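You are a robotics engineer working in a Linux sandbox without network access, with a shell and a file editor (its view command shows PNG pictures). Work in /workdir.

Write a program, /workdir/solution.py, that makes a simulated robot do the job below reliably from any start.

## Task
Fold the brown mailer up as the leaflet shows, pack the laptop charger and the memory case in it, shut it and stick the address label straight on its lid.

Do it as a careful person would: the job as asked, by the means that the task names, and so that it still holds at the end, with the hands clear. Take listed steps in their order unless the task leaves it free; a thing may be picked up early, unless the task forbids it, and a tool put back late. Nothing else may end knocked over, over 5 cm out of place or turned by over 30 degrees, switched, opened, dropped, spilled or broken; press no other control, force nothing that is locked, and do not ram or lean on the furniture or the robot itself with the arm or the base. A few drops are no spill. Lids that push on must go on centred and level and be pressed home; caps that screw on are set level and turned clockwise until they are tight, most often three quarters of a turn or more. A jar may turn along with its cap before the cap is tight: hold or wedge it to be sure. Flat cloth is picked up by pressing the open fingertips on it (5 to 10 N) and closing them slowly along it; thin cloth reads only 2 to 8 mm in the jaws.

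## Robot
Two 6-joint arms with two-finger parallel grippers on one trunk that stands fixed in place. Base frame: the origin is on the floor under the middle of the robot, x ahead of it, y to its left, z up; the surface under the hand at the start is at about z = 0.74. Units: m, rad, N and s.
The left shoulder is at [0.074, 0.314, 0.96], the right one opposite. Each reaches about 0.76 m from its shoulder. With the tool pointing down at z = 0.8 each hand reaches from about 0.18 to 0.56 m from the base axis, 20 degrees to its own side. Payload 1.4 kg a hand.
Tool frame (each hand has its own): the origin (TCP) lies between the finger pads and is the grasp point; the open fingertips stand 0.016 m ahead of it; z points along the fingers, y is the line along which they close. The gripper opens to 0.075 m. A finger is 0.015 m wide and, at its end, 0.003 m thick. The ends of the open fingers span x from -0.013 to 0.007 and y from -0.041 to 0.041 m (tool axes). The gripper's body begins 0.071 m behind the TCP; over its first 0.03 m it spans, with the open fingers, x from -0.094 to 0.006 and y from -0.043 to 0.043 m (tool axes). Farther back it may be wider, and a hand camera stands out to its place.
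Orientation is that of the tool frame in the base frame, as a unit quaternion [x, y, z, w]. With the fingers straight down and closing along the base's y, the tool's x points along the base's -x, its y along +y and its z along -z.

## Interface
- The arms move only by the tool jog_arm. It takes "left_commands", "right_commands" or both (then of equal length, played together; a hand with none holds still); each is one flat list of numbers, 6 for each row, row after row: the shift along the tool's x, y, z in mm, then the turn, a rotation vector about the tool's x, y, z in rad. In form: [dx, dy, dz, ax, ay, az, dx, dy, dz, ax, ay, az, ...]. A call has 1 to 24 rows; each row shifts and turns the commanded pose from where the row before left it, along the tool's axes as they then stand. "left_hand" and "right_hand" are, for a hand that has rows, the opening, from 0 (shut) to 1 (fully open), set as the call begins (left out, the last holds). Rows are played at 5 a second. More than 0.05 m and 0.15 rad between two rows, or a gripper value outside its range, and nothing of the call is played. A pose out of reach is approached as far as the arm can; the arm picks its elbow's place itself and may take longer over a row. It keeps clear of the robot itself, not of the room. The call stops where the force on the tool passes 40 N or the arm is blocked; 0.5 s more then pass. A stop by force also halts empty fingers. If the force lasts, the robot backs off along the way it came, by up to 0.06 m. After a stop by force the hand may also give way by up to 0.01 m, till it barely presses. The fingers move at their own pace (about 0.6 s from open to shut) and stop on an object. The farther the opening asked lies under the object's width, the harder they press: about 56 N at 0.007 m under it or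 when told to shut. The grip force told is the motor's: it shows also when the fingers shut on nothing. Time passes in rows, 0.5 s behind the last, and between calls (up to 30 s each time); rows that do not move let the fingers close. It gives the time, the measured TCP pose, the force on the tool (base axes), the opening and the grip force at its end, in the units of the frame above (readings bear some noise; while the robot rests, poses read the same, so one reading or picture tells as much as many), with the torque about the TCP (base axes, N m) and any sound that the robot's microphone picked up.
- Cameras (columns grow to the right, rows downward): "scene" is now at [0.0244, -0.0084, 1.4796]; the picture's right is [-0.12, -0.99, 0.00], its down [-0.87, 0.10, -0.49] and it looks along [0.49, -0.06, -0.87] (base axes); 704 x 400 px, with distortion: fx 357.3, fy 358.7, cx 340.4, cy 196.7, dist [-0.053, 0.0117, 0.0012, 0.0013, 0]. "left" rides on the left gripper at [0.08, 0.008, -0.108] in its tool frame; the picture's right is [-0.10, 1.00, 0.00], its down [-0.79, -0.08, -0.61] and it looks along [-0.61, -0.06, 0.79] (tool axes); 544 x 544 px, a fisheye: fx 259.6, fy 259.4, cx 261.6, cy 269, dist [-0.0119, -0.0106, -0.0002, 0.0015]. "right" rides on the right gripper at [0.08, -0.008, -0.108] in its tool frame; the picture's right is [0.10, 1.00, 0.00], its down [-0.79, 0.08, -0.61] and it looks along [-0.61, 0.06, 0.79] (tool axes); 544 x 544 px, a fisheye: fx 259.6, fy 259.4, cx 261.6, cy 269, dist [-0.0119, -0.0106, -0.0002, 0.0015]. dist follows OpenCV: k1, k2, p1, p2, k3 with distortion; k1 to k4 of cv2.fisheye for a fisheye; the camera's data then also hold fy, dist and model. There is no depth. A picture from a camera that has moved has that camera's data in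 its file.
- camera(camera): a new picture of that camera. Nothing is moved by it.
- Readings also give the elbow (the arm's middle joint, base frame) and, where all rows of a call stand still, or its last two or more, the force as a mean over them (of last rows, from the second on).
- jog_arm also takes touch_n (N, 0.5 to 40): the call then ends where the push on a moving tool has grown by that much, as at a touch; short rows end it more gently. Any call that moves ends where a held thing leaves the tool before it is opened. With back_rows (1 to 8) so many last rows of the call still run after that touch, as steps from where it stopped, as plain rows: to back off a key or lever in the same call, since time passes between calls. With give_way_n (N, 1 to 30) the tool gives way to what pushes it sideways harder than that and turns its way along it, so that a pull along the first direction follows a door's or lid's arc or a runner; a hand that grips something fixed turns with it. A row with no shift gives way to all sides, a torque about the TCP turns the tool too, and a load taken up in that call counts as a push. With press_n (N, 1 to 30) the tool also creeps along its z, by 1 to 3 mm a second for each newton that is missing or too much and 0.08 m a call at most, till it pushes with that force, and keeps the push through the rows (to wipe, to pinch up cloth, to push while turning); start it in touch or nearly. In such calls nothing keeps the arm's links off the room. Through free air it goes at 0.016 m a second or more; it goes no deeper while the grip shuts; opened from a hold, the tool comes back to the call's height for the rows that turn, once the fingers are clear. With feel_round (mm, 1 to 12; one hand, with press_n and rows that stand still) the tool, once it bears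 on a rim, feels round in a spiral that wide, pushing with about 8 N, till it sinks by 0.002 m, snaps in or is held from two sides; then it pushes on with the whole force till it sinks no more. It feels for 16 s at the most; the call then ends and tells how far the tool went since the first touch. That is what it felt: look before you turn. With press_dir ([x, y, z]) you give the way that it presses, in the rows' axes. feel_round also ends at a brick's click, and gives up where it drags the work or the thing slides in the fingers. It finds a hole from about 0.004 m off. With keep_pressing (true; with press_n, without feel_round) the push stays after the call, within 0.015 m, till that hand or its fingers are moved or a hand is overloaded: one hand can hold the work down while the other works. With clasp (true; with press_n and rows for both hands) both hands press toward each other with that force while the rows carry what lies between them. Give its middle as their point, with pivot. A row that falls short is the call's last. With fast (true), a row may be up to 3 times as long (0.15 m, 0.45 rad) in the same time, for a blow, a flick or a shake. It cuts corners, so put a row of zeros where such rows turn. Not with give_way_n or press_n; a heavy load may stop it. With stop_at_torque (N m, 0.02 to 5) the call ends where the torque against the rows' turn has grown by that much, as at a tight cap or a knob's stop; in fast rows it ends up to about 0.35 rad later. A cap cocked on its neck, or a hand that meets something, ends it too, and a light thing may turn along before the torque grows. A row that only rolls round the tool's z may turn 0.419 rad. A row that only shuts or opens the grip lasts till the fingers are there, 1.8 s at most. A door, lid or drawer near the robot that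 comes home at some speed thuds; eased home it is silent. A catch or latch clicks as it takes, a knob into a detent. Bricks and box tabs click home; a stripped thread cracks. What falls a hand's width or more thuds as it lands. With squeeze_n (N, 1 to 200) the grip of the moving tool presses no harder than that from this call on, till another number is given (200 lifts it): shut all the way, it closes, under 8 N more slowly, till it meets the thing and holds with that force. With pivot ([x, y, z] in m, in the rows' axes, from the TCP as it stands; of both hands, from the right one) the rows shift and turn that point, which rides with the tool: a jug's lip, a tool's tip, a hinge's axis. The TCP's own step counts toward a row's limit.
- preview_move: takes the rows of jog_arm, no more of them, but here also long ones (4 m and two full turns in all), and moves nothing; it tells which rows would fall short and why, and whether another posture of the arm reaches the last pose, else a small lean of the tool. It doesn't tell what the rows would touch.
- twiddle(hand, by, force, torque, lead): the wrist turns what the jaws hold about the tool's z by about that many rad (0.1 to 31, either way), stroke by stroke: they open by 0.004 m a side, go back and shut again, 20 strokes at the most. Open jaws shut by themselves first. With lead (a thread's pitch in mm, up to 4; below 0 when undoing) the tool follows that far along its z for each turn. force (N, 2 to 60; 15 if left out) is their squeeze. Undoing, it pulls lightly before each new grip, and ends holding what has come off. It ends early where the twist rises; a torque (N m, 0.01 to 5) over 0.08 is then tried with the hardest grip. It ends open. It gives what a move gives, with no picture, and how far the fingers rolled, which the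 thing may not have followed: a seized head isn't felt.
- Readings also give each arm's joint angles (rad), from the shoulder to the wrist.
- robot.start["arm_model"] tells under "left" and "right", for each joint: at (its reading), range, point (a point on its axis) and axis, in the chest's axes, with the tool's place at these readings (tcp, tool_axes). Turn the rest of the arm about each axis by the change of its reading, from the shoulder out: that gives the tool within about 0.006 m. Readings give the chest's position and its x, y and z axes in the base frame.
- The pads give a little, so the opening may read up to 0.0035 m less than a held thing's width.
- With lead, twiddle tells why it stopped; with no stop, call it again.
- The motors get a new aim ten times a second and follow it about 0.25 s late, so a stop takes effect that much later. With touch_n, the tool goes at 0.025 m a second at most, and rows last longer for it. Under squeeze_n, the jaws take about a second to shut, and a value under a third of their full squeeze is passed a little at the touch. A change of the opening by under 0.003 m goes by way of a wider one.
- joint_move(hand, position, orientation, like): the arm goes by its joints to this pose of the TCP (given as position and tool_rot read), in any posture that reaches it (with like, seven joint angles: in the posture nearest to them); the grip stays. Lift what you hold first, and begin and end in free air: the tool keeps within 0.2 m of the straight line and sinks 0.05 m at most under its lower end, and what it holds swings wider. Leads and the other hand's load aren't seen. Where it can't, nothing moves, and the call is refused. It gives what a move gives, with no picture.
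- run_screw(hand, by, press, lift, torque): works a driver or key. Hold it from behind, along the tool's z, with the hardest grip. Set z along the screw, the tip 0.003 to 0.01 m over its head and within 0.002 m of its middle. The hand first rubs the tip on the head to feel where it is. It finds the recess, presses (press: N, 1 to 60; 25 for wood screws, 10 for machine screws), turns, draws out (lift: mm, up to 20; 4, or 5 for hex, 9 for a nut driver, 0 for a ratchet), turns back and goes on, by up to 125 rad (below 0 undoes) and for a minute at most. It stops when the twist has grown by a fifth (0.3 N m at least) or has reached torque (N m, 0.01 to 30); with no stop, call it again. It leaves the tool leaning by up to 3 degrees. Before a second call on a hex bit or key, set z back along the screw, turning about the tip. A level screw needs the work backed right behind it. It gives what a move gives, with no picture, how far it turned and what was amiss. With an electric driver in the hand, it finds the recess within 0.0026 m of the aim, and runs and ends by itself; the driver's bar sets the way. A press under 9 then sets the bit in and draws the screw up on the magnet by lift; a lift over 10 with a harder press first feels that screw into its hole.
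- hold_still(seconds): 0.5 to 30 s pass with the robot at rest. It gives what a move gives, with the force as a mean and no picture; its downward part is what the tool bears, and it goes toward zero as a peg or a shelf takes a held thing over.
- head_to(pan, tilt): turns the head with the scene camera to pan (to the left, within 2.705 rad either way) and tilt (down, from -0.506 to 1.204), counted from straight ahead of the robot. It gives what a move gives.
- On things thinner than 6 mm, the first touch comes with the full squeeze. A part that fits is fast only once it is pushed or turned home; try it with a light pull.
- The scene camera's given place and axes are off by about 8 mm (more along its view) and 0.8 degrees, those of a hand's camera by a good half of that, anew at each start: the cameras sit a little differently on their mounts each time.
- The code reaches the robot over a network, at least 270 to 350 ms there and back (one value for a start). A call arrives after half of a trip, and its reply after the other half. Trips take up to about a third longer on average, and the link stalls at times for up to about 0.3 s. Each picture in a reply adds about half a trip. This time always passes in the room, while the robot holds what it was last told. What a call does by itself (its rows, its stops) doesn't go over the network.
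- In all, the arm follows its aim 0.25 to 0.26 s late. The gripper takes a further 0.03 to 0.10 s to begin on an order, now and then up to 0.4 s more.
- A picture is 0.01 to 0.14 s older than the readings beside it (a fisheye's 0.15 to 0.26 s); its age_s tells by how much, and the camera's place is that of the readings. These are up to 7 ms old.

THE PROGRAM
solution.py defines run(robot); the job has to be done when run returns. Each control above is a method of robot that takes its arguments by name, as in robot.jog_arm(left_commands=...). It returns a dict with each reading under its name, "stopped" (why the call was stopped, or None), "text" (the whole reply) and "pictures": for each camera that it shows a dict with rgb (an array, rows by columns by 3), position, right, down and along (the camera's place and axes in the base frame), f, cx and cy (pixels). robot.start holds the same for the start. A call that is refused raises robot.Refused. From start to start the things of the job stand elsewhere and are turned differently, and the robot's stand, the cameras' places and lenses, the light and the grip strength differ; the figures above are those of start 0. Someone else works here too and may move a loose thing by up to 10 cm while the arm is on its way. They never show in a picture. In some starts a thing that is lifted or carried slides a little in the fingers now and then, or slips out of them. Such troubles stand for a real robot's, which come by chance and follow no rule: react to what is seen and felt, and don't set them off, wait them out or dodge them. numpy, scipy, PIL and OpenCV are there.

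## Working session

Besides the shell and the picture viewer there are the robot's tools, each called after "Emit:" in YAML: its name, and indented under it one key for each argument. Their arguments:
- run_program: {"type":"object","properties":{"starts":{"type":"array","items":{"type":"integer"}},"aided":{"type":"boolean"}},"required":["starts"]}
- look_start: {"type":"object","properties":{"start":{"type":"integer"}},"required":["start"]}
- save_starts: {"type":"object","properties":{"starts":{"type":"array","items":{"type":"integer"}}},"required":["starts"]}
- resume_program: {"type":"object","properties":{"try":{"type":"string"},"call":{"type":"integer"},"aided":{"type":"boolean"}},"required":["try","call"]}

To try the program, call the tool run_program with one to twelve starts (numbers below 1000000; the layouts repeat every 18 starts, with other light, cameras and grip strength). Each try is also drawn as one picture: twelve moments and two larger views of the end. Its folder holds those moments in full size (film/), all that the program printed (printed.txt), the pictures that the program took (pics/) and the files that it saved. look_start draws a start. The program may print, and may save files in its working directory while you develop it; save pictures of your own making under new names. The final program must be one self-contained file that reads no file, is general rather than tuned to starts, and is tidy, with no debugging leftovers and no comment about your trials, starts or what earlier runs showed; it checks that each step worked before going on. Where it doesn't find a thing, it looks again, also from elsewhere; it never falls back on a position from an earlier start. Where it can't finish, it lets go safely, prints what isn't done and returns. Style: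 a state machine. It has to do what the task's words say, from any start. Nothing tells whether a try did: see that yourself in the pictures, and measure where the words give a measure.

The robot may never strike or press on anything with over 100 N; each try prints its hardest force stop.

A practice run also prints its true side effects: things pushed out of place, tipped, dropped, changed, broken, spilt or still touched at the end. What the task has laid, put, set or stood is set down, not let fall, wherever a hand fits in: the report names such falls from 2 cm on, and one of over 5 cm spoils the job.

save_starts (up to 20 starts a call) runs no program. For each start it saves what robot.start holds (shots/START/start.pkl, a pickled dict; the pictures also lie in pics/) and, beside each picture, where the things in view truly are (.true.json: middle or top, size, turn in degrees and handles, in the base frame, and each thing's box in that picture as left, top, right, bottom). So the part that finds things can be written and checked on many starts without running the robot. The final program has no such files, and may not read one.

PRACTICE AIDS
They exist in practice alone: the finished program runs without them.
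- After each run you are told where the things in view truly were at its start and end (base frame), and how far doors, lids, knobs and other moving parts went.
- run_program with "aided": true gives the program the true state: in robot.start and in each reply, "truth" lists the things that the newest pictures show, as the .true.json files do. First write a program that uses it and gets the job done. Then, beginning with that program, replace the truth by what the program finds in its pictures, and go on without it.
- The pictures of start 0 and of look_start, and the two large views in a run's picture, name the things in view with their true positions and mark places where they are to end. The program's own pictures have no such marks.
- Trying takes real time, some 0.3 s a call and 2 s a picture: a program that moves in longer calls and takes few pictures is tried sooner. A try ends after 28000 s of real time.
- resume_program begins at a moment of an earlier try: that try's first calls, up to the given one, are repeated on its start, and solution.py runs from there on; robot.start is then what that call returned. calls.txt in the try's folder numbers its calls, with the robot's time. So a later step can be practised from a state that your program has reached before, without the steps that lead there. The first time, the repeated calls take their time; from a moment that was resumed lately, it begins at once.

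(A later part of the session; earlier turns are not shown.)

Emit:
run_program:
  starts: [8,9,10,12,13,17,5,0]
  aided: true

```text
start 8: the program ran to its end; ended at 337 s after 162 calls; force stops 0; side effects: none; picture: runs/067_start8/film.png
truly, at the start (base frame, m): brown mailer middle [0.374, -0.097, 0.741], turned -117.0 degrees; laptop charger middle [0.419, 0.242, 0.751], turned -92.0 degrees; brown mailer inside top [0.377, -0.099, 0.743], turned -117.0 degrees; memory case middle [0.614, 0.098, 0.748], turned -122.0 degrees; address label middle [0.533, -0.454, 0.815], turned -59.0 degrees; brown mailer right outer wall middle [0.314, -0.212, 0.741], turned to 0.0 degrees (shut 90.0, open 0.0); brown mailer right wall top middle [0.299, -0.243, 0.741], turned to 0.0 degrees (shut 90.0, open 0.0); brown mailer right back ear middle [0.4, -0.247, 0.741], turned to 0.0 degrees (shut 90.0, open 0.0); brown mailer right inner wall middle [0.283, -0.274, 0.741], turned to 0.0 degrees (shut 90.0, open 0.0); brown mailer right front ear middle [0.236, -0.164, 0.741], turned to -0.0 degrees (shut 90.0, open 0.0); brown mailer back wall middle [0.457, -0.139, 0.741], turned to -0.0 degrees (shut 90.0, open 0.0); brown mailer front wall middle [0.291, -0.054, 0.741], turned to 0.0 degrees (shut 90.0, open 0.0); brown mailer left front ear middle [0.348, 0.054, 0.741], turned to -0.0 degrees (shut 90.0, open 0.0); brown mailer right lid wing middle [0.488, -0.279, 0.741], turned to 0.0 degrees (shut 90.0, open 0.0); brown mailer lid middle [0.538, -0.181, 0.741], turned to -0.0 degrees (shut 90.0, open 0.0); brown mailer left outer wall middle [0.433, 0.019, 0.741], turned to 0.0 degrees (shut 90.0, open 0.0)
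truly, at the end (base frame, m): brown mailer middle [0.339, 0.021, 0.742], turned -90.0 degrees; laptop charger middle [0.28, 0.31, 0.751], turned -91.0 degrees; brown mailer inside top [0.343, 0.021, 0.743], turned -90.0 degrees; memory case middle [0.453, 0.274, 0.748], turned -91.0 degrees; address label middle [0.533, -0.454, 0.815], turned -59.0 degrees; red plug middle [0.319, 0.415, 0.745], turned -90.0 degrees; yellow plug middle [0.318, 0.525, 0.746], turned -90.0 degrees; orange plug middle [0.32, 0.58, 0.744], turned -90.0 degrees; red lead middle [0.47, 0.415, 0.743]; brown mailer left inner wall middle [0.338, 0.219, 0.75], turned to 15.4 degrees (shut 90.0, open 0.0); yellow lead middle [0.47, 0.525, 0.743]; brown mailer left wall top middle [0.338, 0.185, 0.742], turned to 0.5 degrees (shut 90.0, open 0.0); brown mailer right inner wall middle [0.341, -0.177, 0.75], turned to 15.8 degrees (shut 90.0, open 0.0); label feeder middle [0.555, -0.441, 0.777], turned -59.0 degrees; orange lead middle [0.47, 0.578, 0.743]; brown mailer left outer wall middle [0.338, 0.151, 0.742], turned to 0.1 degrees (shut 90.0, open 0.0)
truly, parts that move: brown mailer right outer wall turns from 90 (shut) to 0 (open) degrees: 0 at the start, -0.2 to 0.4 on the way, 0.2 at the end; brown mailer right wall top turns from 90 (shut) to 0 (open) degrees: 0 at the start, -1.3 to 1 on the way, -0.8 at the end; brown mailer right back ear turns from 90 (shut) to 0 (open) degrees: 0 at the start, 0 to 0.1 on the way, 0.1 at the end; brown mailer right inner wall turns from 90 (shut) to 0 (open) degrees: 0 at the start, 0 to 43.1 on the way, 15.8 at the end; brown mailer right front ear turns from 90 (shut) to 0 (open) degrees: -0 at the start, -0 to 0.1 on the way, 0 at the end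; brown mailer back wall turns from 90 (shut) to 0 (open) degrees: -0 at the start, -0.2 to -0 on the way, -0.1 at the end; brown mailer front wall turns from 90 (shut) to 0 (open) degrees: 0 at the start, 0 to 3.6 on the way, 3.6 at the end; brown mailer left front ear turns from 90 (shut) to 0 (open) degrees: -0 at the start, -0 to -0 on the way, 0 at the end

start 9: the program ran to its end; ended at 1084 s after 464 calls; force stops 1, the hardest at 40 N; side effects: none; picture: runs/067_start9/film.png
truly, at the start (base frame, m): brown mailer middle [0.329, -0.032, 0.741], turned -98.0 degrees; laptop charger middle [0.198, 0.213, 0.751], turned -81.0 degrees; brown mailer inside top [0.332, -0.033, 0.743], turned -98.0 degrees; memory case middle [0.336, 0.338, 0.748], turned -9.0 degrees; address label middle [0.417, -0.379, 0.815], turned -112.0 degrees; brown mailer right outer wall middle [0.31, -0.161, 0.742], turned to -0.0 degrees (shut 90.0, open 0.0); brown mailer left wall top middle [0.352, 0.131, 0.741], turned to 0.0 degrees (shut 90.0, open 0.0); brown mailer left inner wall middle [0.357, 0.165, 0.741], turned to 0.0 degrees (shut 90.0, open 0.0); brown mailer left outer wall middle [0.347, 0.097, 0.741], turned to -0.0 degrees (shut 90.0, open 0.0); brown mailer left front ear middle [0.255, 0.102, 0.742], turned to -0.0 degrees (shut 90.0, open 0.0); brown mailer right wall top middle [0.305, -0.195, 0.742], turned to 0.0 degrees (shut 90.0, open 0.0); brown mailer right front ear middle [0.22, -0.14, 0.742], turned to -0.0 degrees (shut 90.0, open 0.0); brown mailer right back ear middle [0.402, -0.166, 0.741], turned to 0.0 degrees (shut 90.0, open 0.0); brown mailer right inner wall middle [0.3, -0.229, 0.741], turned to 0.0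 degrees (shut 90.0, open 0.0); brown mailer front wall middle [0.237, -0.019, 0.742], turned to 0.0 degrees (shut 90.0, open 0.0); brown mailer back wall middle [0.421, -0.045, 0.741], turned to 0.0 degrees (shut 90.0, open 0.0)
truly, at the end (base frame, m): brown mailer middle [0.419, 0.022, 0.741], turned -76.0 degrees; laptop charger middle [0.426, 0.045, 0.754], turned -77.0 degrees; memory case middle [0.392, -0.007, 0.751], turned -78.0 degrees; address label middle [0.417, -0.379, 0.815], turned -112.0 degrees; red plug middle [0.219, 0.465, 0.745], turned -90.0 degrees; red lead middle [0.37, 0.465, 0.743]; label feeder middle [0.441, -0.388, 0.777], turned -112.0 degrees; yellow plug middle [0.218, 0.575, 0.746], turned -90.0 degrees; yellow lead middle [0.37, 0.575, 0.743]; orange plug middle [0.22, 0.63, 0.744], turned -90.0 degrees; orange lead middle [0.37, 0.628, 0.743]; new keyboard middle [0.36, -0.615, 0.751], turned 0.0 degrees; red plug middle [0.522, 0.465, 0.745], turned -90.0 degrees; brown mailer left wall top middle [0.396, 0.114, 0.805], turned to 78.9 degrees (shut 90.0, open 0.0); yellow plug middle [0.522, 0.575, 0.746], turned -90.0 degrees; brown mailer left outer wall middle [0.395, 0.117, 0.773], turned to 89.7 degrees (shut 90.0, open 0.0)
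truly, parts that move: brown mailer right outer wall turns from 90 (shut) to 0 (open) degrees: -0 at the start, -0.2 to 90.4 on the way, 89.7 at the end; brown mailer left wall top turns from 90 (shut) to 0 (open) degrees: 0 at the start, -1.3 to 80.2 on the way, 78.9 at the end; brown mailer left inner wall turns from 90 (shut) to 0 (open) degrees: 0 at the start, 0 to 127 on the way, 100.3 at the end; brown mailer left outer wall turns from 90 (shut) to 0 (open) degrees: -0 at the start, -0.1 to 92 on the way, 89.7 at the end; brown mailer left front ear turns from 90 (shut) to 0 (open) degrees: -0 at the start, -10.5 to 153.4 on the way, 89.5 at the end; brown mailer right wall top turns from 90 (shut) to 0 (open) degrees: 0 at the start, -0.4 to 83.7 on the way, 78.6 at the end; brown mailer right front ear turns from 90 (shut) to 0 (open) degrees: -0 at the start, -10.5 to 162.9 on the way, 89.5 at the end; brown mailer right back ear turns from 90 (shut) to 0 (open) degrees: 0 at the start, -0.8 to 151.2 on the way, 89.6 at the end

start 10: the program ran to its end; ended at 1060 s after 477 calls; force stops 0; side effects: none; picture: runs/067_start10/film.png
truly, at the start (base frame, m): brown mailer middle [0.312, 0.046, 0.741], turned -92.0 degrees; laptop charger middle [0.317, 0.352, 0.751], turned 79.0 degrees; brown mailer inside top [0.316, 0.046, 0.743], turned -92.0 degrees; memory case middle [0.615, 0.363, 0.748], turned -148.0 degrees; address label middle [0.524, -0.251, 0.815], turned -73.0 degrees; brown mailer right outer wall middle [0.308, -0.084, 0.741], turned to 0.0 degrees (shut 90.0, open 0.0); brown mailer right front ear middle [0.217, -0.074, 0.741], turned to -0.0 degrees (shut 90.0, open 0.0); brown mailer right wall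 top middle [0.307, -0.119, 0.741], turned to 0.0 degrees (shut 90.0, open 0.0); brown mailer right inner wall middle [0.306, -0.153, 0.741], turned to 0.0 degrees (shut 90.0, open 0.0); brown mailer left wall top middle [0.318, 0.211, 0.741], turned to 0.0 degrees (shut 90.0, open 0.0); brown mailer left inner wall middle [0.319, 0.245, 0.741], turned to 0.0 degrees (shut 90.0, open 0.0); brown mailer left outer wall middle [0.316, 0.176, 0.741], turned to 0.0 degrees (shut 90.0, open 0.0); brown mailer left back ear middle [0.408, 0.165, 0.741], turned to 0.0 degrees (shut 90.0, open 0.0); brown mailer front wall middle [0.22, 0.049, 0.741], turned to 0.0 degrees (shut 90.0, open 0.0); brown mailer right back ear middle [0.4, -0.079, 0.741], turned to 0.0 degrees (shut 90.0, open 0.0); brown mailer left front ear middle [0.225, 0.171, 0.741], turned to -0.0 degrees (shut 90.0, open 0.0)
truly, at the end (base frame, m): brown mailer middle [0.325, -0.054, 0.741], turned -107.0 degrees; laptop charger middle [0.365, -0.041, 0.754], turned -107.0 degrees; memory case middle [0.309, -0.075, 0.751], turned 74.0 degrees; address label middle [0.524, -0.251, 0.815], turned -73.0 degrees; red plug middle [0.269, 0.565, 0.745], turned -90.0 degrees; new keyboard middle [0.41, -0.515, 0.751], turned 0.0 degrees; red lead middle [0.42, 0.565, 0.743]; brown mailer right lid wing middle [0.306, -0.137, 0.822], turned to 93.2 degrees (shut 90.0, open 0.0); brown mailer right wall top middle [0.298, -0.145, 0.805], turned to 81.0 degrees (shut 90.0, open 0.0); brown mailer right outer wall middle [0.297, -0.148, 0.773], turned to 89.6 degrees (shut 90.0, open 0.0); retaining cap middle [0.431, -0.646, 0.767], turned -90.0 degrees; brown mailer right inner wall middle [0.299, -0.141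, 0.775], turned to 98.2 degrees (shut 90.0, open 0.0); yellow plug middle [0.268, 0.675, 0.746], turned -90.0 degrees; brown mailer right front ear middle [0.262, -0.134, 0.774], turned to 89.5 degrees (shut 90.0, open 0.0); steel bracket middle [0.475, -0.657, 0.765], turned -90.0 degrees; yellow lead middle [0.42, 0.675, 0.743]
truly, parts that move: brown mailer right outer wall turns from 90 (shut) to 0 (open) degrees: 0 at the start, -0.1 to 90.4 on the way, 89.6 at the end; brown mailer right front ear turns from 90 (shut) to 0 (open) degrees: -0 at the start, -2.4 to 162.1 on the way, 89.5 at the end; brown mailer right wall top turns from 90 (shut) to 0 (open) degrees: 0 at the start, -1.3 to 86 on the way, 81 at the end; brown mailer right inner wall turns from 90 (shut) to 0 (open) degrees: 0 at the start, 0 to 110.7 on the way, 98.2 at the end; brown mailer left wall top turns from 90 (shut) to 0 (open) degrees: 0 at the start, 0 to 80.1 on the way, 76.3 at the end; brown mailer left inner wall turns from 90 (shut) to 0 (open) degrees: 0 at the start, -0.2 to 120 on the way, 102.9 at the end; brown mailer left outer wall turns from 90 (shut) to 0 (open) degrees: 0 at the start, -0.2 to 92.1 on the way, 89.7 at the end; brown mailer left back ear turns from 90 (shut) to 0 (open) degrees: 0 at the start, -14.2 to 147.3 on the way, 89.5 at the end

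start 12: the program ran to its end; ended at 335 s after 154 calls; force stops 0; side effects: none; picture: runs/067_start12/film.png
truly, at the start (base frame, m): brown mailer middle [0.325, -0.125, 0.741], turned -83.0 degrees; laptop charger middle [0.367, 0.224, 0.751], turned 43.0 degrees; brown mailer inside top [0.329, -0.125, 0.743], turned -83.0 degrees; memory case middle [0.615, 0.172, 0.748], turned 120.0 degrees; address label middle [0.413, -0.418, 0.815], turned -85.0 degrees; brown mailer left inner wall middle [0.302, 0.072, 0.741], turned to 0.0 degrees (shut 90.0, open 0.0); brown mailer left wall top middle [0.306, 0.038, 0.741], turned to 0.0 degrees (shut 90.0, open 0.0); brown mailer right outer wall middle [0.341, -0.255, 0.741], turned to 0.0 degrees (shut 90.0, open 0.0); brown mailer left outer wall middle [0.31, 0.004, 0.741], turned to 0.0 degrees (shut 90.0, open 0.0); brown mailer right wall top middle [0.345, -0.289, 0.741], turned to 0.0 degrees (shut 90.0, open 0.0); brown mailer left front ear middle [0.22, -0.015, 0.741], turned to -0.0 degrees (shut 90.0, open 0.0); brown mailer right front ear middle [0.249, -0.258, 0.741], turned to -0.0 degrees (shut 90.0, open 0.0); brown mailer right back ear middle [0.431, -0.236, 0.741], turned to 0.0 degrees (shut 90.0, open 0.0); brown mailer right inner wall middle [0.349, -0.323, 0.741], turned to 0.0 degrees (shut 90.0, open 0.0); brown mailer front wall middle [0.233, -0.136, 0.741], turned to 0.0 degrees (shut 90.0, open 0.0); brown mailer back wall middle [0.418, -0.114, 0.741], turned to -0.0 degrees (shut 90.0, open 0.0)
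truly, at the end (base frame, m): brown mailer middle [0.349, 0.019, 0.742], turned -90.0 degrees; laptop charger middle [0.28, 0.302, 0.751], turned -90.0 degrees; brown mailer inside top [0.353, 0.019, 0.743], turned -90.0 degrees; memory case middle [0.455, 0.275, 0.748], turned 90.0 degrees; address label middle [0.413, -0.418, 0.815], turned -85.0 degrees; red plug middle [0.269, 0.415, 0.745], turned -90.0 degrees; yellow plug middle [0.268, 0.525, 0.746], turned -90.0 degrees; label feeder middle [0.438, -0.415, 0.777], turned -85.0 degrees; red lead middle [0.42, 0.415, 0.743]; orange plug middle [0.27, 0.58, 0.744], turned -90.0 degrees; yellow lead middle [0.42, 0.525, 0.743]; brown mailer left inner wall middle [0.349, 0.217, 0.749], turned to 13.7 degrees (shut 90.0, open 0.0); orange lead middle [0.42, 0.578, 0.743]; brown mailer left wall top middle [0.349, 0.184, 0.742], turned to 0.1 degrees (shut 90.0, open 0.0); brown mailer right inner wall middle [0.35, -0.179, 0.751], turned to 16.3 degrees (shut 90.0, open 0.0); new keyboard middle [0.41, -0.665, 0.751], turned 0.0 degrees
truly, parts that move: brown mailer left inner wall turns from 90 (shut) to 0 (open) degrees: 0 at the start, -0.1 to 42.9 on the way, 13.7 at the end; brown mailer left wall top turns from 90 (shut) to 0 (open) degrees: 0 at the start, -1.8 to 1.1 on the way, 0.1 at the end; brown mailer right outer wall turns from 90 (shut) to 0 (open) degrees: 0 at the start, -0.2 to 0.3 on the way, 0.1 at the end; brown mailer left outer wall turns from 90 (shut) to 0 (open) degrees: 0 at the start, -0.1 to 0.5 on the way, 0.2 at the end; brown mailer right wall top turns from 90 (shut) to 0 (open) degrees: 0 at the start, -1.2 to 1 on the way, 0.1 at the end; brown mailer left front ear turns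 from 90 (shut) to 0 (open) degrees: -0 at the start, -0 to 0.1 on the way, 0.1 at the end; brown mailer right front ear turns from 90 (shut) to 0 (open) degrees: -0 at the start, -0 to 0.3 on the way, 0.3 at the end; brown mailer right back ear turns from 90 (shut) to 0 (open) degrees: 0 at the start, 0 to 0.2 on the way, 0.2 at the end

start 13: the program ran to its end; ended at 739 s after 317 calls; force stops 1, the hardest at 40 N; side effects: return memory is still touched; return box left dust is still touched; picture: runs/067_start13/film.png
truly, at the start (base frame, m): brown mailer middle [0.391, 0.05, 0.741], turned -77.0 degrees; laptop charger middle [0.37, 0.407, 0.751], turned 101.0 degrees; brown mailer inside top [0.395, 0.051, 0.743], turned -77.0 degrees; memory case middle [0.533, 0.315, 0.748], turned -70.0 degrees; address label middle [0.536, -0.323, 0.815], turned -64.0 degrees; brown mailer right front ear middle [0.328, -0.089, 0.741], turned to -0.0 degrees (shut 90.0, open 0.0); brown mailer front wall middle [0.3, 0.03, 0.741], turned to 0.0 degrees (shut 90.0, open 0.0); red plug middle [0.319, 0.565, 0.745], turned -90.0 degrees; brown mailer right outer wall middle [0.419, -0.077, 0.741], turned to 0.0 degrees (shut 90.0, open 0.0); brown mailer right wall top middle [0.427, -0.111, 0.741], turned to 0.0 degrees (shut 90.0, open 0.0); brown mailer right inner wall middle [0.435, -0.144, 0.741], turned to 0.0 degrees (shut 90.0, open 0.0); brown mailer left front ear middle [0.274, 0.149, 0.741], turned to -0.0 degrees (shut 90.0, open 0.0); yellow plug middle [0.318, 0.675, 0.746], turned -90.0 degrees; brown mailer right back ear middle [0.507, -0.049, 0.741], turned to 0.0 degrees (shut 90.0, open 0.0); brown mailer back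 wall middle [0.482, 0.071, 0.741], turned to -0.0 degrees (shut 90.0, open 0.0); brown mailer left outer wall middle [0.362, 0.177, 0.741], turned to 0.0 degrees (shut 90.0, open 0.0)
truly, at the end (base frame, m): brown mailer middle [0.234, -0.242, 0.833], turned -75.0 degrees; laptop charger middle [0.271, -0.253, 0.794], turned 105.0 degrees; memory case middle [0.342, -0.015, 0.826], turned -90.0 degrees; address label middle [0.536, -0.323, 0.815], turned -64.0 degrees; brown mailer left lid wing middle [0.354, -0.109, 0.884], turned to -23.0 degrees (shut 90.0, open 0.0); brown mailer front wall middle [0.231, -0.28, 0.894], turned to 84.7 degrees (shut 90.0, open 0.0); brown mailer left wall top middle [0.267, -0.168, 0.914], turned to 83.1 degrees (shut 90.0, open 0.0); brown mailer lid middle [0.376, -0.204, 0.836], turned to -13.9 degrees (shut 90.0, open 0.0); brown mailer left outer wall middle [0.239, -0.163, 0.9], turned to 89.6 degrees (shut 90.0, open 0.0); brown mailer left inner wall middle [0.242, -0.169, 0.897], turned to 96.2 degrees (shut 90.0, open 0.0); brown mailer back wall middle [0.291, -0.209, 0.805], turned to 85.7 degrees (shut 90.0, open 0.0); brown mailer right wall top middle [0.311, -0.326, 0.817], turned to 77.4 degrees (shut 90.0, open 0.0); brown mailer tuck flap middle [0.46, -0.195, 0.859], turned to -0.8 degrees (shut 90.0, open 0.0); brown mailer right inner wall middle [0.284, -0.32, 0.804], turned to 102.3 degrees (shut 90.0, open 0.0); brown mailer right outer wall middle [0.284, -0.326, 0.799], turned to 89.7 degrees (shut 90.0, open 0.0); brown mailer left front ear middle [0.224, -0.186, 0.924], turned to 89.5 degrees (shut 90.0, open 0.0)
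truly, parts that move: brown mailer right front ear turns from 90 (shut) to 0 (open) degrees: -0 at the start, -5.2 to 166.8 on the way, 89.5 at the end; brown mailer front wall turns from 90 (shut) to 0 (open) degrees: 0 at the start, 0 to 137.3 on the way, 84.7 at the end; brown mailer right outer wall turns from 90 (shut) to 0 (open) degrees: 0 at the start, -0.1 to 90.5 on the way, 89.7 at the end; brown mailer right wall top turns from 90 (shut) to 0 (open) degrees: 0 at the start, -1.6 to 80.2 on the way, 77.4 at the end; brown mailer right inner wall turns from 90 (shut) to 0 (open) degrees: 0 at the start, -0.1 to 133 on the way, 102.3 at the end; brown mailer left front ear turns from 90 (shut) to 0 (open) degrees: -0 at the start, -5.2 to 153.7 on the way, 89.5 at the end; brown mailer right back ear turns from 90 (shut) to 0 (open) degrees: 0 at the start, -0.8 to 150 on the way, 89.5 at the end; brown mailer back wall turns from 90 (shut) to 0 (open) degrees: -0 at the start, -0.1 to 141.7 on the way, 85.7 at the end

start 17: the program ran to its end; ended at 1000 s after 450 calls; force stops 1, the hardest at 40 N; side effects: none; picture: runs/067_start17/film.png
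truly, at the start (base frame, m): brown mailer middle [0.356, -0.06, 0.741], turned -108.0 degrees; laptop charger middle [0.618, 0.205, 0.751], turned -58.0 degrees; brown mailer inside top [0.359, -0.061, 0.743], turned -108.0 degrees; memory case middle [0.37, 0.271, 0.748], turned -109.0 degrees; address label middle [0.496, -0.39, 0.815], turned -64.0 degrees; brown mailer right outer wall middle [0.315, -0.183, 0.741], turned to 0.0 degrees (shut 90.0, open 0.0); brown mailer right front ear middle [0.23, -0.147, 0.741], turned to -0.0 degrees (shut 90.0, open 0.0); brown mailer right wall top middle [0.304, -0.216, 0.741], turned to 0.0 degrees (shut 90.0, open 0.0); brown mailer front wall middle [0.268, -0.03, 0.741], turned to 0.0 degrees (shut 90.0, open 0.0); brown mailer right inner wall middle [0.293, -0.249, 0.741], turned to 0.0 degrees (shut 90.0, open 0.0); brown mailer right back ear middle [0.404, -0.205, 0.741], turned to 0.0 degrees (shut 90.0, open 0.0); brown mailer back wall middle [0.444, -0.089, 0.741], turned to -0.0 degrees (shut 90.0, open 0.0); brown mailer left front ear middle [0.307, 0.085, 0.741], turned to -0.0 degrees (shut 90.0, open 0.0); brown mailer left outer wall middle [0.396, 0.064, 0.741], turned to 0.0 degrees (shut 90.0, open 0.0); brown mailer right lid wing middle [0.497, -0.223, 0.741], turned to 0.0 degrees (shut 90.0, open 0.0); brown mailer left wall top middle [0.407, 0.097, 0.741], turned to 0.0 degrees (shut 90.0, open 0.0)
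truly, at the end (base frame, m): brown mailer middle [0.359, 0.005, 0.741], turned -108.0 degrees; memory case middle [0.313, -0.011, 0.751], turned -109.0 degrees; address label middle [0.496, -0.39, 0.815], turned -64.0 degrees; red plug middle [0.269, 0.465, 0.745], turned -90.0 degrees; red lead middle [0.42, 0.465, 0.743]; yellow plug middle [0.268, 0.575, 0.746], turned -90.0 degrees; label feeder middle [0.519, -0.379, 0.777], turned -64.0 degrees; yellow lead middle [0.42, 0.575, 0.743]; orange plug middle [0.27, 0.63, 0.744], turned -90.0 degrees; new keyboard middle [0.41, -0.615, 0.751], turned 0.0 degrees; orange lead middle [0.42, 0.628, 0.743]; brown mailer right wall top middle [0.329, -0.086, 0.805], turned to 80.0 degrees (shut 90.0, open 0.0); brown mailer left lid wing middle [0.383, 0.087, 0.82], turned to 93.1 degrees (shut 90.0, open 0.0); brown mailer right lid wing middle [0.329, -0.076, 0.82], turned to 93.9 degrees (shut 90.0, open 0.0); red plug middle [0.572, 0.465, 0.745], turned -90.0 degrees; brown mailer left wall top middle [0.389, 0.095, 0.805], turned to 75.8 degrees (shut 90.0, open 0.0)
truly, parts that move: brown mailer right outer wall turns from 90 (shut) to 0 (open) degrees: 0 at the start, -0.2 to 90.4 on the way, 89.6 at the end; brown mailer right front ear turns from 90 (shut) to 0 (open) degrees: -0 at the start, -0.1 to 162.8 on the way, 89.5 at the end; brown mailer right wall top turns from 90 (shut) to 0 (open) degrees: 0 at the start, -0.1 to 89.2 on the way, 80 at the end; brown mailer front wall turns from 90 (shut) to 0 (open) degrees: 0 at the start, 0 to 134 on the way, 84.5 at the end; brown mailer right inner wall turns from 90 (shut) to 0 (open) degrees: 0 at the start, -0.1 to 110.1 on the way, 99.2 at the end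; brown mailer right back ear turns from 90 (shut) to 0 (open) degrees: 0 at the start, -7.5 to 152.1 on the way, 89.5 at the end; brown mailer back wall turns from 90 (shut) to 0 (open) degrees: -0 at the start, -0.8 to 143.3 on the way, 91.2 at the end; brown mailer left front ear turns from 90 (shut) to 0 (open) degrees: -0 at the start, -0.4 to 158.4 on the way, 89.5 at the end

start 5: the program ran to its end; ended at 280 s after 139 calls; force stops 0; side effects: none; picture: runs/067_start5/film.png
truly, at the start (base frame, m): brown mailer middle [0.313, 0.056, 0.741], turned -111.0 degrees; laptop charger middle [0.483, 0.305, 0.751], turned 129.0 degrees; brown mailer inside top [0.316, 0.055, 0.743], turned -111.0 degrees; memory case middle [0.296, 0.442, 0.748], turned 133.0 degrees; address label middle [0.527, -0.374, 0.815], turned -65.0 degrees; brown mailer right outer wall middle [0.266, -0.065, 0.741], turned to 0.0 degrees (shut 90.0, open 0.0); brown mailer left wall top middle [0.372, 0.21, 0.741], turned to 0.0 degrees (shut 90.0, open 0.0); brown mailer left outer wall middle [0.359, 0.178, 0.741], turned to 0.0 degrees (shut 90.0, open 0.0); brown mailer left inner wall middle [0.384, 0.242, 0.741], turned to 0.0 degrees (shut 90.0, open 0.0); brown mailer right wall top middle [0.253, -0.098, 0.741], turned to 0.0 degrees (shut 90.0, open 0.0); brown mailer left front ear middle [0.271, 0.203, 0.741], turned to -0.0 degrees (shut 90.0, open 0.0); brown mailer right front ear middle [0.183, -0.025, 0.741], turned to -0.0 degrees (shut 90.0, open 0.0); brown mailer right back ear middle [0.354, -0.091, 0.741], turned to 0.0 degrees (shut 90.0, open 0.0); brown mailer right inner wall middle [0.241, -0.13, 0.741], turned to 0.0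 degrees (shut 90.0, open 0.0); brown mailer front wall middle [0.226, 0.089, 0.741], turned to 0.0 degrees (shut 90.0, open 0.0); brown mailer left back ear middle [0.442, 0.138, 0.741], turned to 0.0 degrees (shut 90.0, open 0.0)
truly, at the end (base frame, m): brown mailer middle [0.341, 0.027, 0.742], turned -90.0 degrees; laptop charger middle [0.453, 0.273, 0.751], turned 90.0 degrees; brown mailer inside top [0.345, 0.027, 0.743], turned -90.0 degrees; memory case middle [0.283, 0.31, 0.748], turned 90.0 degrees; address label middle [0.527, -0.374, 0.815], turned -65.0 degrees; red plug middle [0.269, 0.515, 0.745], turned -90.0 degrees; red lead middle [0.42, 0.515, 0.743]; new keyboard middle [0.41, -0.565, 0.751], turned 0.0 degrees; brown mailer left inner wall middle [0.342, 0.224, 0.751], turned to 15.5 degrees (shut 90.0, open 0.0); yellow plug middle [0.268, 0.625, 0.746], turned -90.0 degrees; brown mailer left wall top middle [0.341, 0.191, 0.742], turned to 0.6 degrees (shut 90.0, open 0.0); brown mailer right inner wall middle [0.341, -0.171, 0.75], turned to 15.8 degrees (shut 90.0, open 0.0); label feeder middle [0.551, -0.363, 0.777], turned -65.0 degrees; yellow lead middle [0.42, 0.625, 0.743]; orange plug middle [0.27, 0.68, 0.744], turned -90.0 degrees; brown mailer left front ear middle [0.25, 0.149, 0.748], turned to 0.1 degrees (shut 90.0, open 0.0)
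truly, parts that move: brown mailer right outer wall turns from 90 (shut) to 0 (open) degrees: 0 at the start, -0.1 to 0.4 on the way, 0.1 at the end; brown mailer left wall top turns from 90 (shut) to 0 (open) degrees: 0 at the start, 0 to 4.9 on the way, 0.6 at the end; brown mailer left outer wall turns from 90 (shut) to 0 (open) degrees: 0 at the start, -0.2 to 0.6 on the way, 0.2 at the end; brown mailer left inner wall turns from 90 (shut) to 0 (open) degrees: 0 at the start, 0 to 40.9 on the way, 15.5 at the end; brown mailer right wall top turns from 90 (shut) to 0 (open) degrees: 0 at the start, -1.4 to 0.9 on the way, -0.8 at the end; brown mailer left front ear turns from 90 (shut) to 0 (open) degrees: -0 at the start, -0 to 0.1 on the way, 0.1 at the end; brown mailer right front ear turns from 90 (shut) to 0 (open) degrees: -0 at the start, -0 to 0.3 on the way, 0.3 at the end; brown mailer right back ear turns from 90 (shut) to 0 (open) degrees: 0 at the start, 0 to 0.1 on the way, 0 at the end

start 0: the program ran to its end; ended at 718 s after 303 calls; force stops 0; side effects: return memory is still touched; picture: runs/067_start0/film.png
truly, at the start (base frame, m): brown mailer middle [0.357, 0.085, 0.741], turned -102.0 degrees; laptop charger middle [0.408, 0.353, 0.751], turned -169.0 degrees; brown mailer inside top [0.361, 0.084, 0.743], turned -102.0 degrees; memory case middle [0.593, 0.279, 0.748], turned -109.0 degrees; address label middle [0.578, -0.356, 0.815], turned -89.0 degrees; yellow plug middle [0.268, 0.625, 0.746], turned -90.0 degrees; brown mailer right front ear middle [0.241, -0.015, 0.741], turned to -0.0 degrees (shut 90.0, open 0.0); red plug middle [0.269, 0.515, 0.745], turned -90.0 degrees; brown mailer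 right wall top middle [0.322, -0.076, 0.741], turned to 0.0 degrees (shut 90.0, open 0.0); brown mailer right outer wall middle [0.329, -0.042, 0.741], turned to 0.0 degrees (shut 90.0, open 0.0); brown mailer right inner wall middle [0.314, -0.109, 0.741], turned to 0.0 degrees (shut 90.0, open 0.0); orange plug middle [0.27, 0.68, 0.744], turned -90.0 degrees; yellow lead middle [0.42, 0.625, 0.743]; brown mailer right back ear middle [0.42, -0.054, 0.741], turned to 0.0 degrees (shut 90.0, open 0.0); red lead middle [0.42, 0.515, 0.743]; brown mailer front wall middle [0.266, 0.105, 0.741], turned to 0.0 degrees (shut 90.0, open 0.0)
truly, at the end (base frame, m): brown mailer middle [0.246, -0.216, 0.802], turned -81.0 degrees; laptop charger middle [0.268, -0.188, 0.766], turned 99.0 degrees; brown mailer inside top [0.248, -0.216, 0.799], turned -81.0 degrees; memory case middle [0.34, -0.016, 0.833], turned -87.0 degrees; address label middle [0.578, -0.356, 0.815], turned -89.0 degrees; brown mailer left wall top middle [0.295, -0.113, 0.812], turned to 78.1 degrees (shut 90.0, open 0.0); brown mailer left lid wing middle [0.361, -0.088, 0.747], turned to 10.9 degrees (shut 90.0, open 0.0); brown mailer left front ear middle [0.259, -0.118, 0.844], turned to 89.5 degrees (shut 90.0, open 0.0); brown mailer left outer wall middle [0.263, -0.114, 0.807], turned to 89.6 degrees (shut 90.0, open 0.0); brown mailer right front ear middle [0.288, -0.306, 0.844], turned to 89.5 degrees (shut 90.0, open 0.0); brown mailer lid middle [0.377, -0.197, 0.743], turned to -3.0 degrees (shut 90.0, open 0.0); brown mailer front wall middle [0.268, -0.213, 0.871], turned to 83.7 degrees (shut 90.0, open 0.0); brown mailer back wall middle [0.287, -0.21, 0.743], turned to 83.9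 degrees (shut 90.0, open 0.0); brown mailer right outer wall middle [0.292, -0.309, 0.807], turned to 89.6 degrees (shut 90.0, open 0.0); brown mailer tuck flap middle [0.464, -0.184, 0.742], turned to 0.3 degrees (shut 90.0, open 0.0); brown mailer right inner wall middle [0.292, -0.302, 0.807], turned to 99.3 degrees (shut 90.0, open 0.0)
truly, parts that move: brown mailer right front ear turns from 90 (shut) to 0 (open) degrees: -0 at the start, -0.1 to 164.4 on the way, 89.5 at the end; brown mailer right wall top turns from 90 (shut) to 0 (open) degrees: 0 at the start, -2.3 to 80.5 on the way, 80 at the end; brown mailer right outer wall turns from 90 (shut) to 0 (open) degrees: 0 at the start, -0.1 to 90.4 on the way, 89.6 at the end; brown mailer right inner wall turns from 90 (shut) to 0 (open) degrees: 0 at the start, 0 to 111.5 on the way, 99.3 at the end; brown mailer right back ear turns from 90 (shut) to 0 (open) degrees: 0 at the start, -2.6 to 147.3 on the way, 89.5 at the end; brown mailer front wall turns from 90 (shut) to 0 (open) degrees: 0 at the start, 0 to 132.1 on the way, 83.7 at the end; brown mailer left inner wall turns from 90 (shut) to 0 (open) degrees: 0 at the start, -0.2 to 121.9 on the way, 101.1 at the end; brown mailer left front ear turns from 90 (shut) to 0 (open) degrees: -0 at the start, -0.1 to 158.9 on the way, 89.5 at the end
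```

```bash
cd /workdir; cat > tmp/sum.sh <<'E'
n=${1:-$(ls runs | tail -1 | cut -c1-3)}
for d in runs/${n}_*; do echo "== ${d#runs/}: $(grep MARK $d/out.txt | awk '{printf "%s@%s ", $2, $3}' | sed -E 's/[a-z_]+[0-9]+@([0-9]+) ([a-z_]+[0-9]+@\1 )/\2/g; s/[a-z_]+[0-9]+@([0-9]+) ([a-z_]+[0-9]+@\1 )/\2/g; s/^.*(nick_strips1)/\1/')"; grep -E "Trouble:|Error|Refused" $d/out.txt | tail -1 | cut -c1-200; done
E
cat > tmp/seg.sh <<'E'
# seg.sh run start from to [keep-regex for folds]
sed -n "/MARK $3/,/MARK $4/p" runs/$1_start$2/out.txt | python3 -c "
import sys,re
keep=sys.argv[1]
for l in sys.stdin:
    l=re.sub(r' (?!(?:'+keep+r')=)(L|B|F|T|[lr][a-z]{1,2})=-?\d+','',l.rstrip()); print(l[:165])" "${5:-x}"
E
bash tmp/sum.sh; for s in 8 12 5; do echo == $s; bash tmp/seg.sh 067 $s nick_front1 nick_front3 F | grep -v nicked; done
```

```text
== 067_start0: nick_strips1@72 nick_strips2@80 nick_strips3@88 nick_wing1@90 nick_front1@98 nick_front2@106 back_wall1@114 front_wall1@131 front_wall2@154 ears1@169 side_wall1@199 ears3@232 side_wall2@245 pack1@274 pack2@285 pack3@296 
<run_path>.Trouble: the left hand cannot reach [ 0.2 -0.2  0.9]
== 067_start10: nick_strips1@74 nick_strips2@90 nick_strips3@98 nick_wing1@100 nick_front1@108 nick_front2@116 back_wall1@124 front_wall1@141 front_wall2@164 ears1@179 side_wall1@199 ears3@232 side_wall2@245 pack1@276 pack2@285 pack3@296 pack4@307 left_wing1@309 right_wing1@339 flap1@370 shut1@387 shut2@416 shut3@437 shut4@457 
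<run_path>.Trouble: shut does not succeed
== 067_start12: nick_strips1@72 nick_strips2@96 nick_strips3@104 nick_wing1@106 nick_front1@114 nick_front2@122 nick_front3@130 nick_front4@146 
<run_path>.Trouble: nick_front does not succeed
== 067_start13: nick_strips1@74 nick_strips2@82 nick_strips3@90 nick_wing1@92 nick_front1@100 nick_front2@108 back_wall1@116 front_wall1@133 front_wall2@156 ears1@171 side_wall1@191 ears3@235 side_wall2@258 pack1@288 pack2@299 pack3@310 
<run_path>.Trouble: the left hand cannot reach [ 0.2 -0.3  0.9]
== 067_start17: nick_strips1@73 nick_strips2@89 nick_strips3@97 nick_wing1@99 nick_front1@107 nick_front2@115 back_wall1@123 front_wall1@140 ears1@155 side_wall1@175 ears3@210 side_wall2@233 pack1@261 pack2@272 pack3@283 left_wing1@285 right_wing1@315 flap1@346 shut1@363 shut2@390 shut3@410 shut4@430 
<run_path>.Trouble: shut does not succeed
== 067_start5: nick_strips1@73 nick_strips2@89 nick_strips3@97 nick_wing1@99 nick_front1@107 nick_front2@115 nick_front3@123 nick_front4@131 
<run_path>.Trouble: nick_front does not succeed
== 067_start8: nick_strips1@88 nick_strips2@112 nick_strips3@120 nick_wing1@122 nick_front1@130 nick_front2@138 nick_front3@146 nick_front4@154 
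<run_path>.Trouble: nick_front does not succeed
== 067_start9: nick_strips1@89 nick_strips2@113 nick_strips3@121 nick_wing1@123 nick_front1@131 back_wall1@139 front_wall1@156 front_wall2@179 ears1@194 side_wall1@214 ears3@247 side_wall2@260 pack1@287 pack2@298 pack3@309 left_wing1@311 right_wing1@341 flap1@372 shut1@389 label1@416 
== 8
MARK nick_front1 130 t 260.0 20:39:06
#132 down [  60.7 -137.7    0.5] l(61,-101,1)F(0,0,19)w75 |359,20,-92
#133 felt 8.7 [  71.1 -126.7    1.4] l(71,-97,2)F(0,-1,17)w58 |358,20,-91
#134 roll 0.0 l(71,-83,15)F(2,-1,13)w38 |357,19,-91
#138 look |356,19,-91
MARK nick_front2 138 t 279.0 20:39:32
#140 down [  54.4 -136.5    0.4] l(54,-100,1)F(-2,-1,21)w74 |356,19,-91
#141 felt 10.9 [  59.2 -125.7    0.2] l(59,-95,1)F(-2,-2,18)w62 |355,19,-91
#142 roll 0.0 l(66,-82,15)F(-0,-1,14)w42 |352,20,-91
#146 look |352,20,-91
MARK nick_front3 146 t 297.8 20:40:01
== 12
MARK nick_front1 114 t 235.2 20:38:27
#116 down [  52.4 -135.2   -0.5] l(53,-98,0)F(-3,-1,17)w75 |358,16,-91
#117 felt 11.3 [  52.9 -125.7   -0.4] l(53,-95,0)F(-4,0,18)w62 |357,16,-91
#118 roll 0.0 l(65,-79,12)F(1,-0,15)w31 |354,16,-90
#122 look |352,16,-90
MARK nick_front2 122 t 255.6 20:38:56
#124 down [  52.6 -135.4   -0.2] l(53,-98,0)F(-2,-3,18)w74 |352,16,-90
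#125 felt 10.4 [  53.5 -124.7   -0.7] l(54,-94,0)F(-3,-1,18)w62 |352,16,-90
#126 roll 0.0 l(58,-77,11)F(-7,8,12)w29 |348,18,-90
#130 look |345,19,-90
MARK nick_front3 130 t 276.0 20:39:26
== 5
MARK nick_front1 107 t 202.8 20:37:35
#109 down [  55.1 -137.3    1. ] l(56,-100,1)F(1,-1,20)w75 |361,23,-91
#110 felt 13.9 [  55.4 -126.4    1.2] l(56,-96,2)F(-4,-0,19)w62 |360,23,-91
#111 roll 0.1 l(58,-82,15)F(1,0,14)w41 |358,23,-91
#115 look |357,23,-90
MARK nick_front2 115 t 221.6 20:38:03
#117 down [  53.4 -136.8    0.9] l(54,-100,1)F(-0,-2,21)w74 |357,23,-90
#118 felt 11.2 [  57.9 -125.3    0.7] l(58,-95,1)F(-2,-1,19)w62 |356,23,-90
#119 roll 0.1 l(61,-80,13)F(2,-0,15)w34 |352,23,-90
#123 look |351,24,-90
MARK nick_front3 123 t 240.9 20:38:31
```

```bash
cd /workdir && for s in 0 10 13 17 9; do echo == $s; bash tmp/seg.sh 067 $s nick_front1 ears1 'F|B' | grep -E "roll|before|upright|dwelt|eased|look|felt" | awk '!/look/ || ++n>0' | cut -c1-110; done
```

```text
== 0
#101 felt 9.7 [  54.  -124.7    1.6] l(54,-94,2)F(-1,-1,19)w62 |360,30,-92
#102 roll 0.0 l(64,-79,12)F(-4,7,11)w29 F=4 |356,31,-92
#106 look F=4 |354,31,-92
#109 felt 11.9 [  53.8 -124.4    1.6] l(54,-94,2)F(-2,-1,19)w61 F=4 |353,31,-91
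#110 roll 0.0 l(61,-81,16)F(-1,3,13)w41 F=12 |350,31,-92
#114 look F=12 |349,31,-92
#125 dwelt l(81,23,42)F(10,1,14)w0 B=142 F=12 |352,26,-95
#126 eased l(76,93,43)F(-2,-4,1)w0 B=79 F=12 |352,26,-95
#131 look B=79 F=12 |352,26,-95
#138 before [  77.4 -116.3    7.6] l(79,-79,10)F(-1,-4,-0)w75 B=79 F=14 |355,28,-95
#139 upright [ 76.9 -49.7  55.8] l(78,-12,60)F(1,-2,0)w75 B=78 F=14 |357,29,-96
#142 dwelt l(91,22,28)F(0,1,0)w54 B=78 F=14 |357,30,-96
#146 look B=78 F=14 |357,30,-96
#149 felt 13.9 [  54.5 -123.7    2.2] l(55,-94,3)F(-1,-2,19)w59 B=78 F=13 |356,30,-96
#150 roll 14.1 l(55,-85,22)F(-3,1,16)w58 B=75 F=52 |355,30,-96
#154 look B=75 F=18 |355,30,-96
#161 before [  77.  -115.2   12.4] l(78,-78,15)F(0,-5,0)w74 B=75 F=22 |357,32,-96
#162 upright [ 81.9 -91.   50.7] l(83,-54,49)F(0,-7,1)w74 B=76 F=56 |358,33,-97
#165 dwelt l(87,-2,28)F(0,-4,4)w54 B=75 F=132 |361,34,-99
#169 look B=75 F=78 |362,34,-99
== 10
#111 felt 9.9 [  53.1 -125.2    2.3] l(53,-93,3)F(-3,-1,19)w64 |358,60,-91
#112 roll 0.1 l(54,-77,17)F(-3,4,12)w42 F=6 |357,60,-91
#116 look F=6 |356,60,-91
#119 felt 10.6 [  53.1 -125.4    2.6] l(53,-94,3)F(-2,-1,19)w62 F=6 |355,60,-91
#120 roll 0.0 l(59,-81,18)F(0,-0,13)w45 F=11 |354,60,-91
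#124 look F=11 |353,60,-91
#135 dwelt l(80,25,42)F(9,1,13)w0 B=142 F=11 |357,54,-94
#136 eased l(72,95,51)F(-0,-6,2)w0 B=72 F=11 |357,54,-94
#141 look B=72 F=11 |357,54,-94
#148 before [  77.3 -117.     8.4] l(78,-80,11)F(-2,-4,-1)w75 B=72 F=14 |359,56,-94
#149 upright [ 76.8 -48.7  56.2] l(78,-11,60)F(0,-3,1)w75 B=72 F=13 |361,56,-95
#152 dwelt l(90,22,30)F(1,-1,-0)w54 B=72 F=13 |361,57,-95
#156 look B=72 F=13 |361,57,-95
#159 felt 13.1 [  54.6 -123.3    2. ] l(55,-93,3)F(-2,-1,19)w60 B=72 F=13 |361,57,-95
#160 roll 15.4 l(56,-83,22)F(-2,1,15)w58 B=72 F=54 |360,57,-96
#164 look B=72 F=19 |359,57,-96
#171 before [  77.9 -115.3   15.5] l(79,-78,18)F(-0,-3,1)w74 B=72 F=23 |361,58,-96
#172 upright [ 79.5 -84.8  53.2] l(81,-47,52)F(-0,-6,0)w74 B=72 F=66 |361,59,-96
#175 dwelt l(85,-4,31)F(-2,-4,4)w54 B=72 F=136 |362,59,-96
#179 look B=72 F=80 |362,59,-96
== 13
#103 felt 12.0 [  56.5 -125.7    0.8] l(56,-93,2)F(-3,-3,18)w65 |363,23,-87
#104 roll 0.0 l(57,-76,15)F(-4,6,15)w41 F=9 |361,23,-87
#108 look F=9 |360,23,-87
#111 felt 11.3 [  56.  -124.7    1.4] l(56,-94,2)F(-4,-0,19)w61 F=9 |359,23,-87
#112 roll 12.5 l(57,-85,21)F(-2,-1,16)w58 F=48 |358,23,-88
#116 look F=17 |358,23,-88
#127 dwelt l(81,24,41)F(11,2,14)w0 B=142 F=17 |363,19,-91
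#128 eased l(77,94,46)F(-0,-6,2)w0 B=73 F=17 |363,19,-91
#133 look B=73 F=17 |363,19,-91
#140 before [  76.4 -114.3   10.5] l(78,-77,14)F(0,-6,0)w75 B=73 F=20 |366,21,-92
#141 upright [ 78.8 -98.1  43.8] l(80,-61,46)F(-2,4,-2)w75 B=73 F=21 |372,25,-95 stopped in row 8 (right hand)
#144 dwelt l(95,28,29)F(1,-1,-1)w54 B=73 F=21 |372,25,-95
#148 look B=73 F=21 |372,25,-95
#151 felt 10.0 [  55.  -126.8   -0.2] l(55,-92,1)F(-2,-5,21)w70 B=73 F=21 |372,25,-95
#152 roll 16.9 l(56,-84,21)F(-6,5,15)w59 B=73 F=44 |372,24,-96
#156 look B=73 F=17 |372,25,-96
#163 before [  78.2 -114.9    9.9] l(79,-78,13)F(0,-6,-1)w74 B=73 F=22 |376,28,-96
#164 upright [ 80.4 -75.4  53. ] l(82,-38,54)F(-0,-6,2)w74 B=73 F=75 |376,28,-96
#167 dwelt l(86,1,33)F(-0,-5,6)w54 B=73 F=137 |377,28,-96
#171 look B=73 F=82 |376,28,-96
== 17
#110 felt 10.7 [  55.1 -124.7   -0.4] l(55,-93,1)F(-5,-2,19)w63 |359,10,-93
#111 roll 0.0 l(55,-73,12)F(0,-1,15)w32 F=9 |358,10,-93
#115 look F=9 |357,11,-92
#118 felt 10.6 [  55.7 -124.3   -0.4] l(56,-94,1)F(-4,-0,18)w61 F=10 |356,11,-92
#119 roll 0.0 l(55,-81,25)F(1,-1,2)w54 F=20 |363,10,-92 stopped in row 3 (left hand): the force on the tool pa
#123 look F=15 |363,10,-92
#134 dwelt l(81,19,38)F(10,1,15)w0 B=143 F=15 |365,7,-94
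#135 eased l(73,94,40)F(-2,-7,3)w0 B=82 F=15 |365,7,-94
#140 look B=82 F=15 |365,7,-94
#147 before [  79.3 -117.1    4.7] l(80,-80,7)F(0,-7,1)w75 B=80 F=16 |367,8,-93
#148 upright [ 85.3 -84.8  44.9] l(86,-47,44)F(1,-6,1)w75 B=78 F=57 |372,10,-96
#151 dwelt l(89,-3,24)F(0,-4,6)w54 B=78 F=134 |373,11,-96
#155 look B=78 F=80 |373,11,-96
== 9
#134 felt 11.9 [  54.1 -125.8    0.2] l(54,-92,1)F(-2,-2,18)w68 |356,21,-90
#135 roll 0.1 l(55,-74,14)F(-4,4,13)w35 F=10 |353,21,-90
#139 look F=10 |351,22,-90
#150 dwelt l(80,23,42)F(11,3,13)w0 B=141 F=10 |355,18,-93
#151 eased l(77,97,45)F(2,7,-3)w0 B=77 F=10 |355,18,-93
#156 look B=77 F=10 |355,18,-93
#163 before [  80.2 -117.4    6.6] l(82,-80,9)F(-0,-5,0)w75 B=76 F=12 |358,20,-93
#164 upright [  83.1 -113.3   29.3] l(85,-76,31)F(-0,1,-0)w75 B=76 F=11 |363,21,-95 stopped in row 6 (right ha
#167 dwelt l(92,28,31)F(1,-1,0)w54 B=76 F=11 |363,21,-95
#171 look B=76 F=11 |363,21,-95
#174 felt 10.5 [  52.  -124.1   -0.2] l(52,-89,1)F(-2,-2,19)w70 B=76 F=11 |363,21,-95
#175 roll 11.0 l(54,-79,22)F(10,-16,23)w64 B=74 F=55 |363,21,-96
#179 look B=74 F=24 |363,21,-96
#186 before [  79.8 -113.3   16.7] l(81,-76,20)F(0,-6,-0)w74 B=74 F=27 |367,24,-95
#187 upright [ 80.  -69.4  52.4] l(81,-32,54)F(-1,-7,1)w74 B=74 F=80 |367,24,-95
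#190 dwelt l(83,7,37)F(1,-5,7)w54 B=74 F=140 |368,25,-96
#194 look B=74 F=83 |367,24,-96
```

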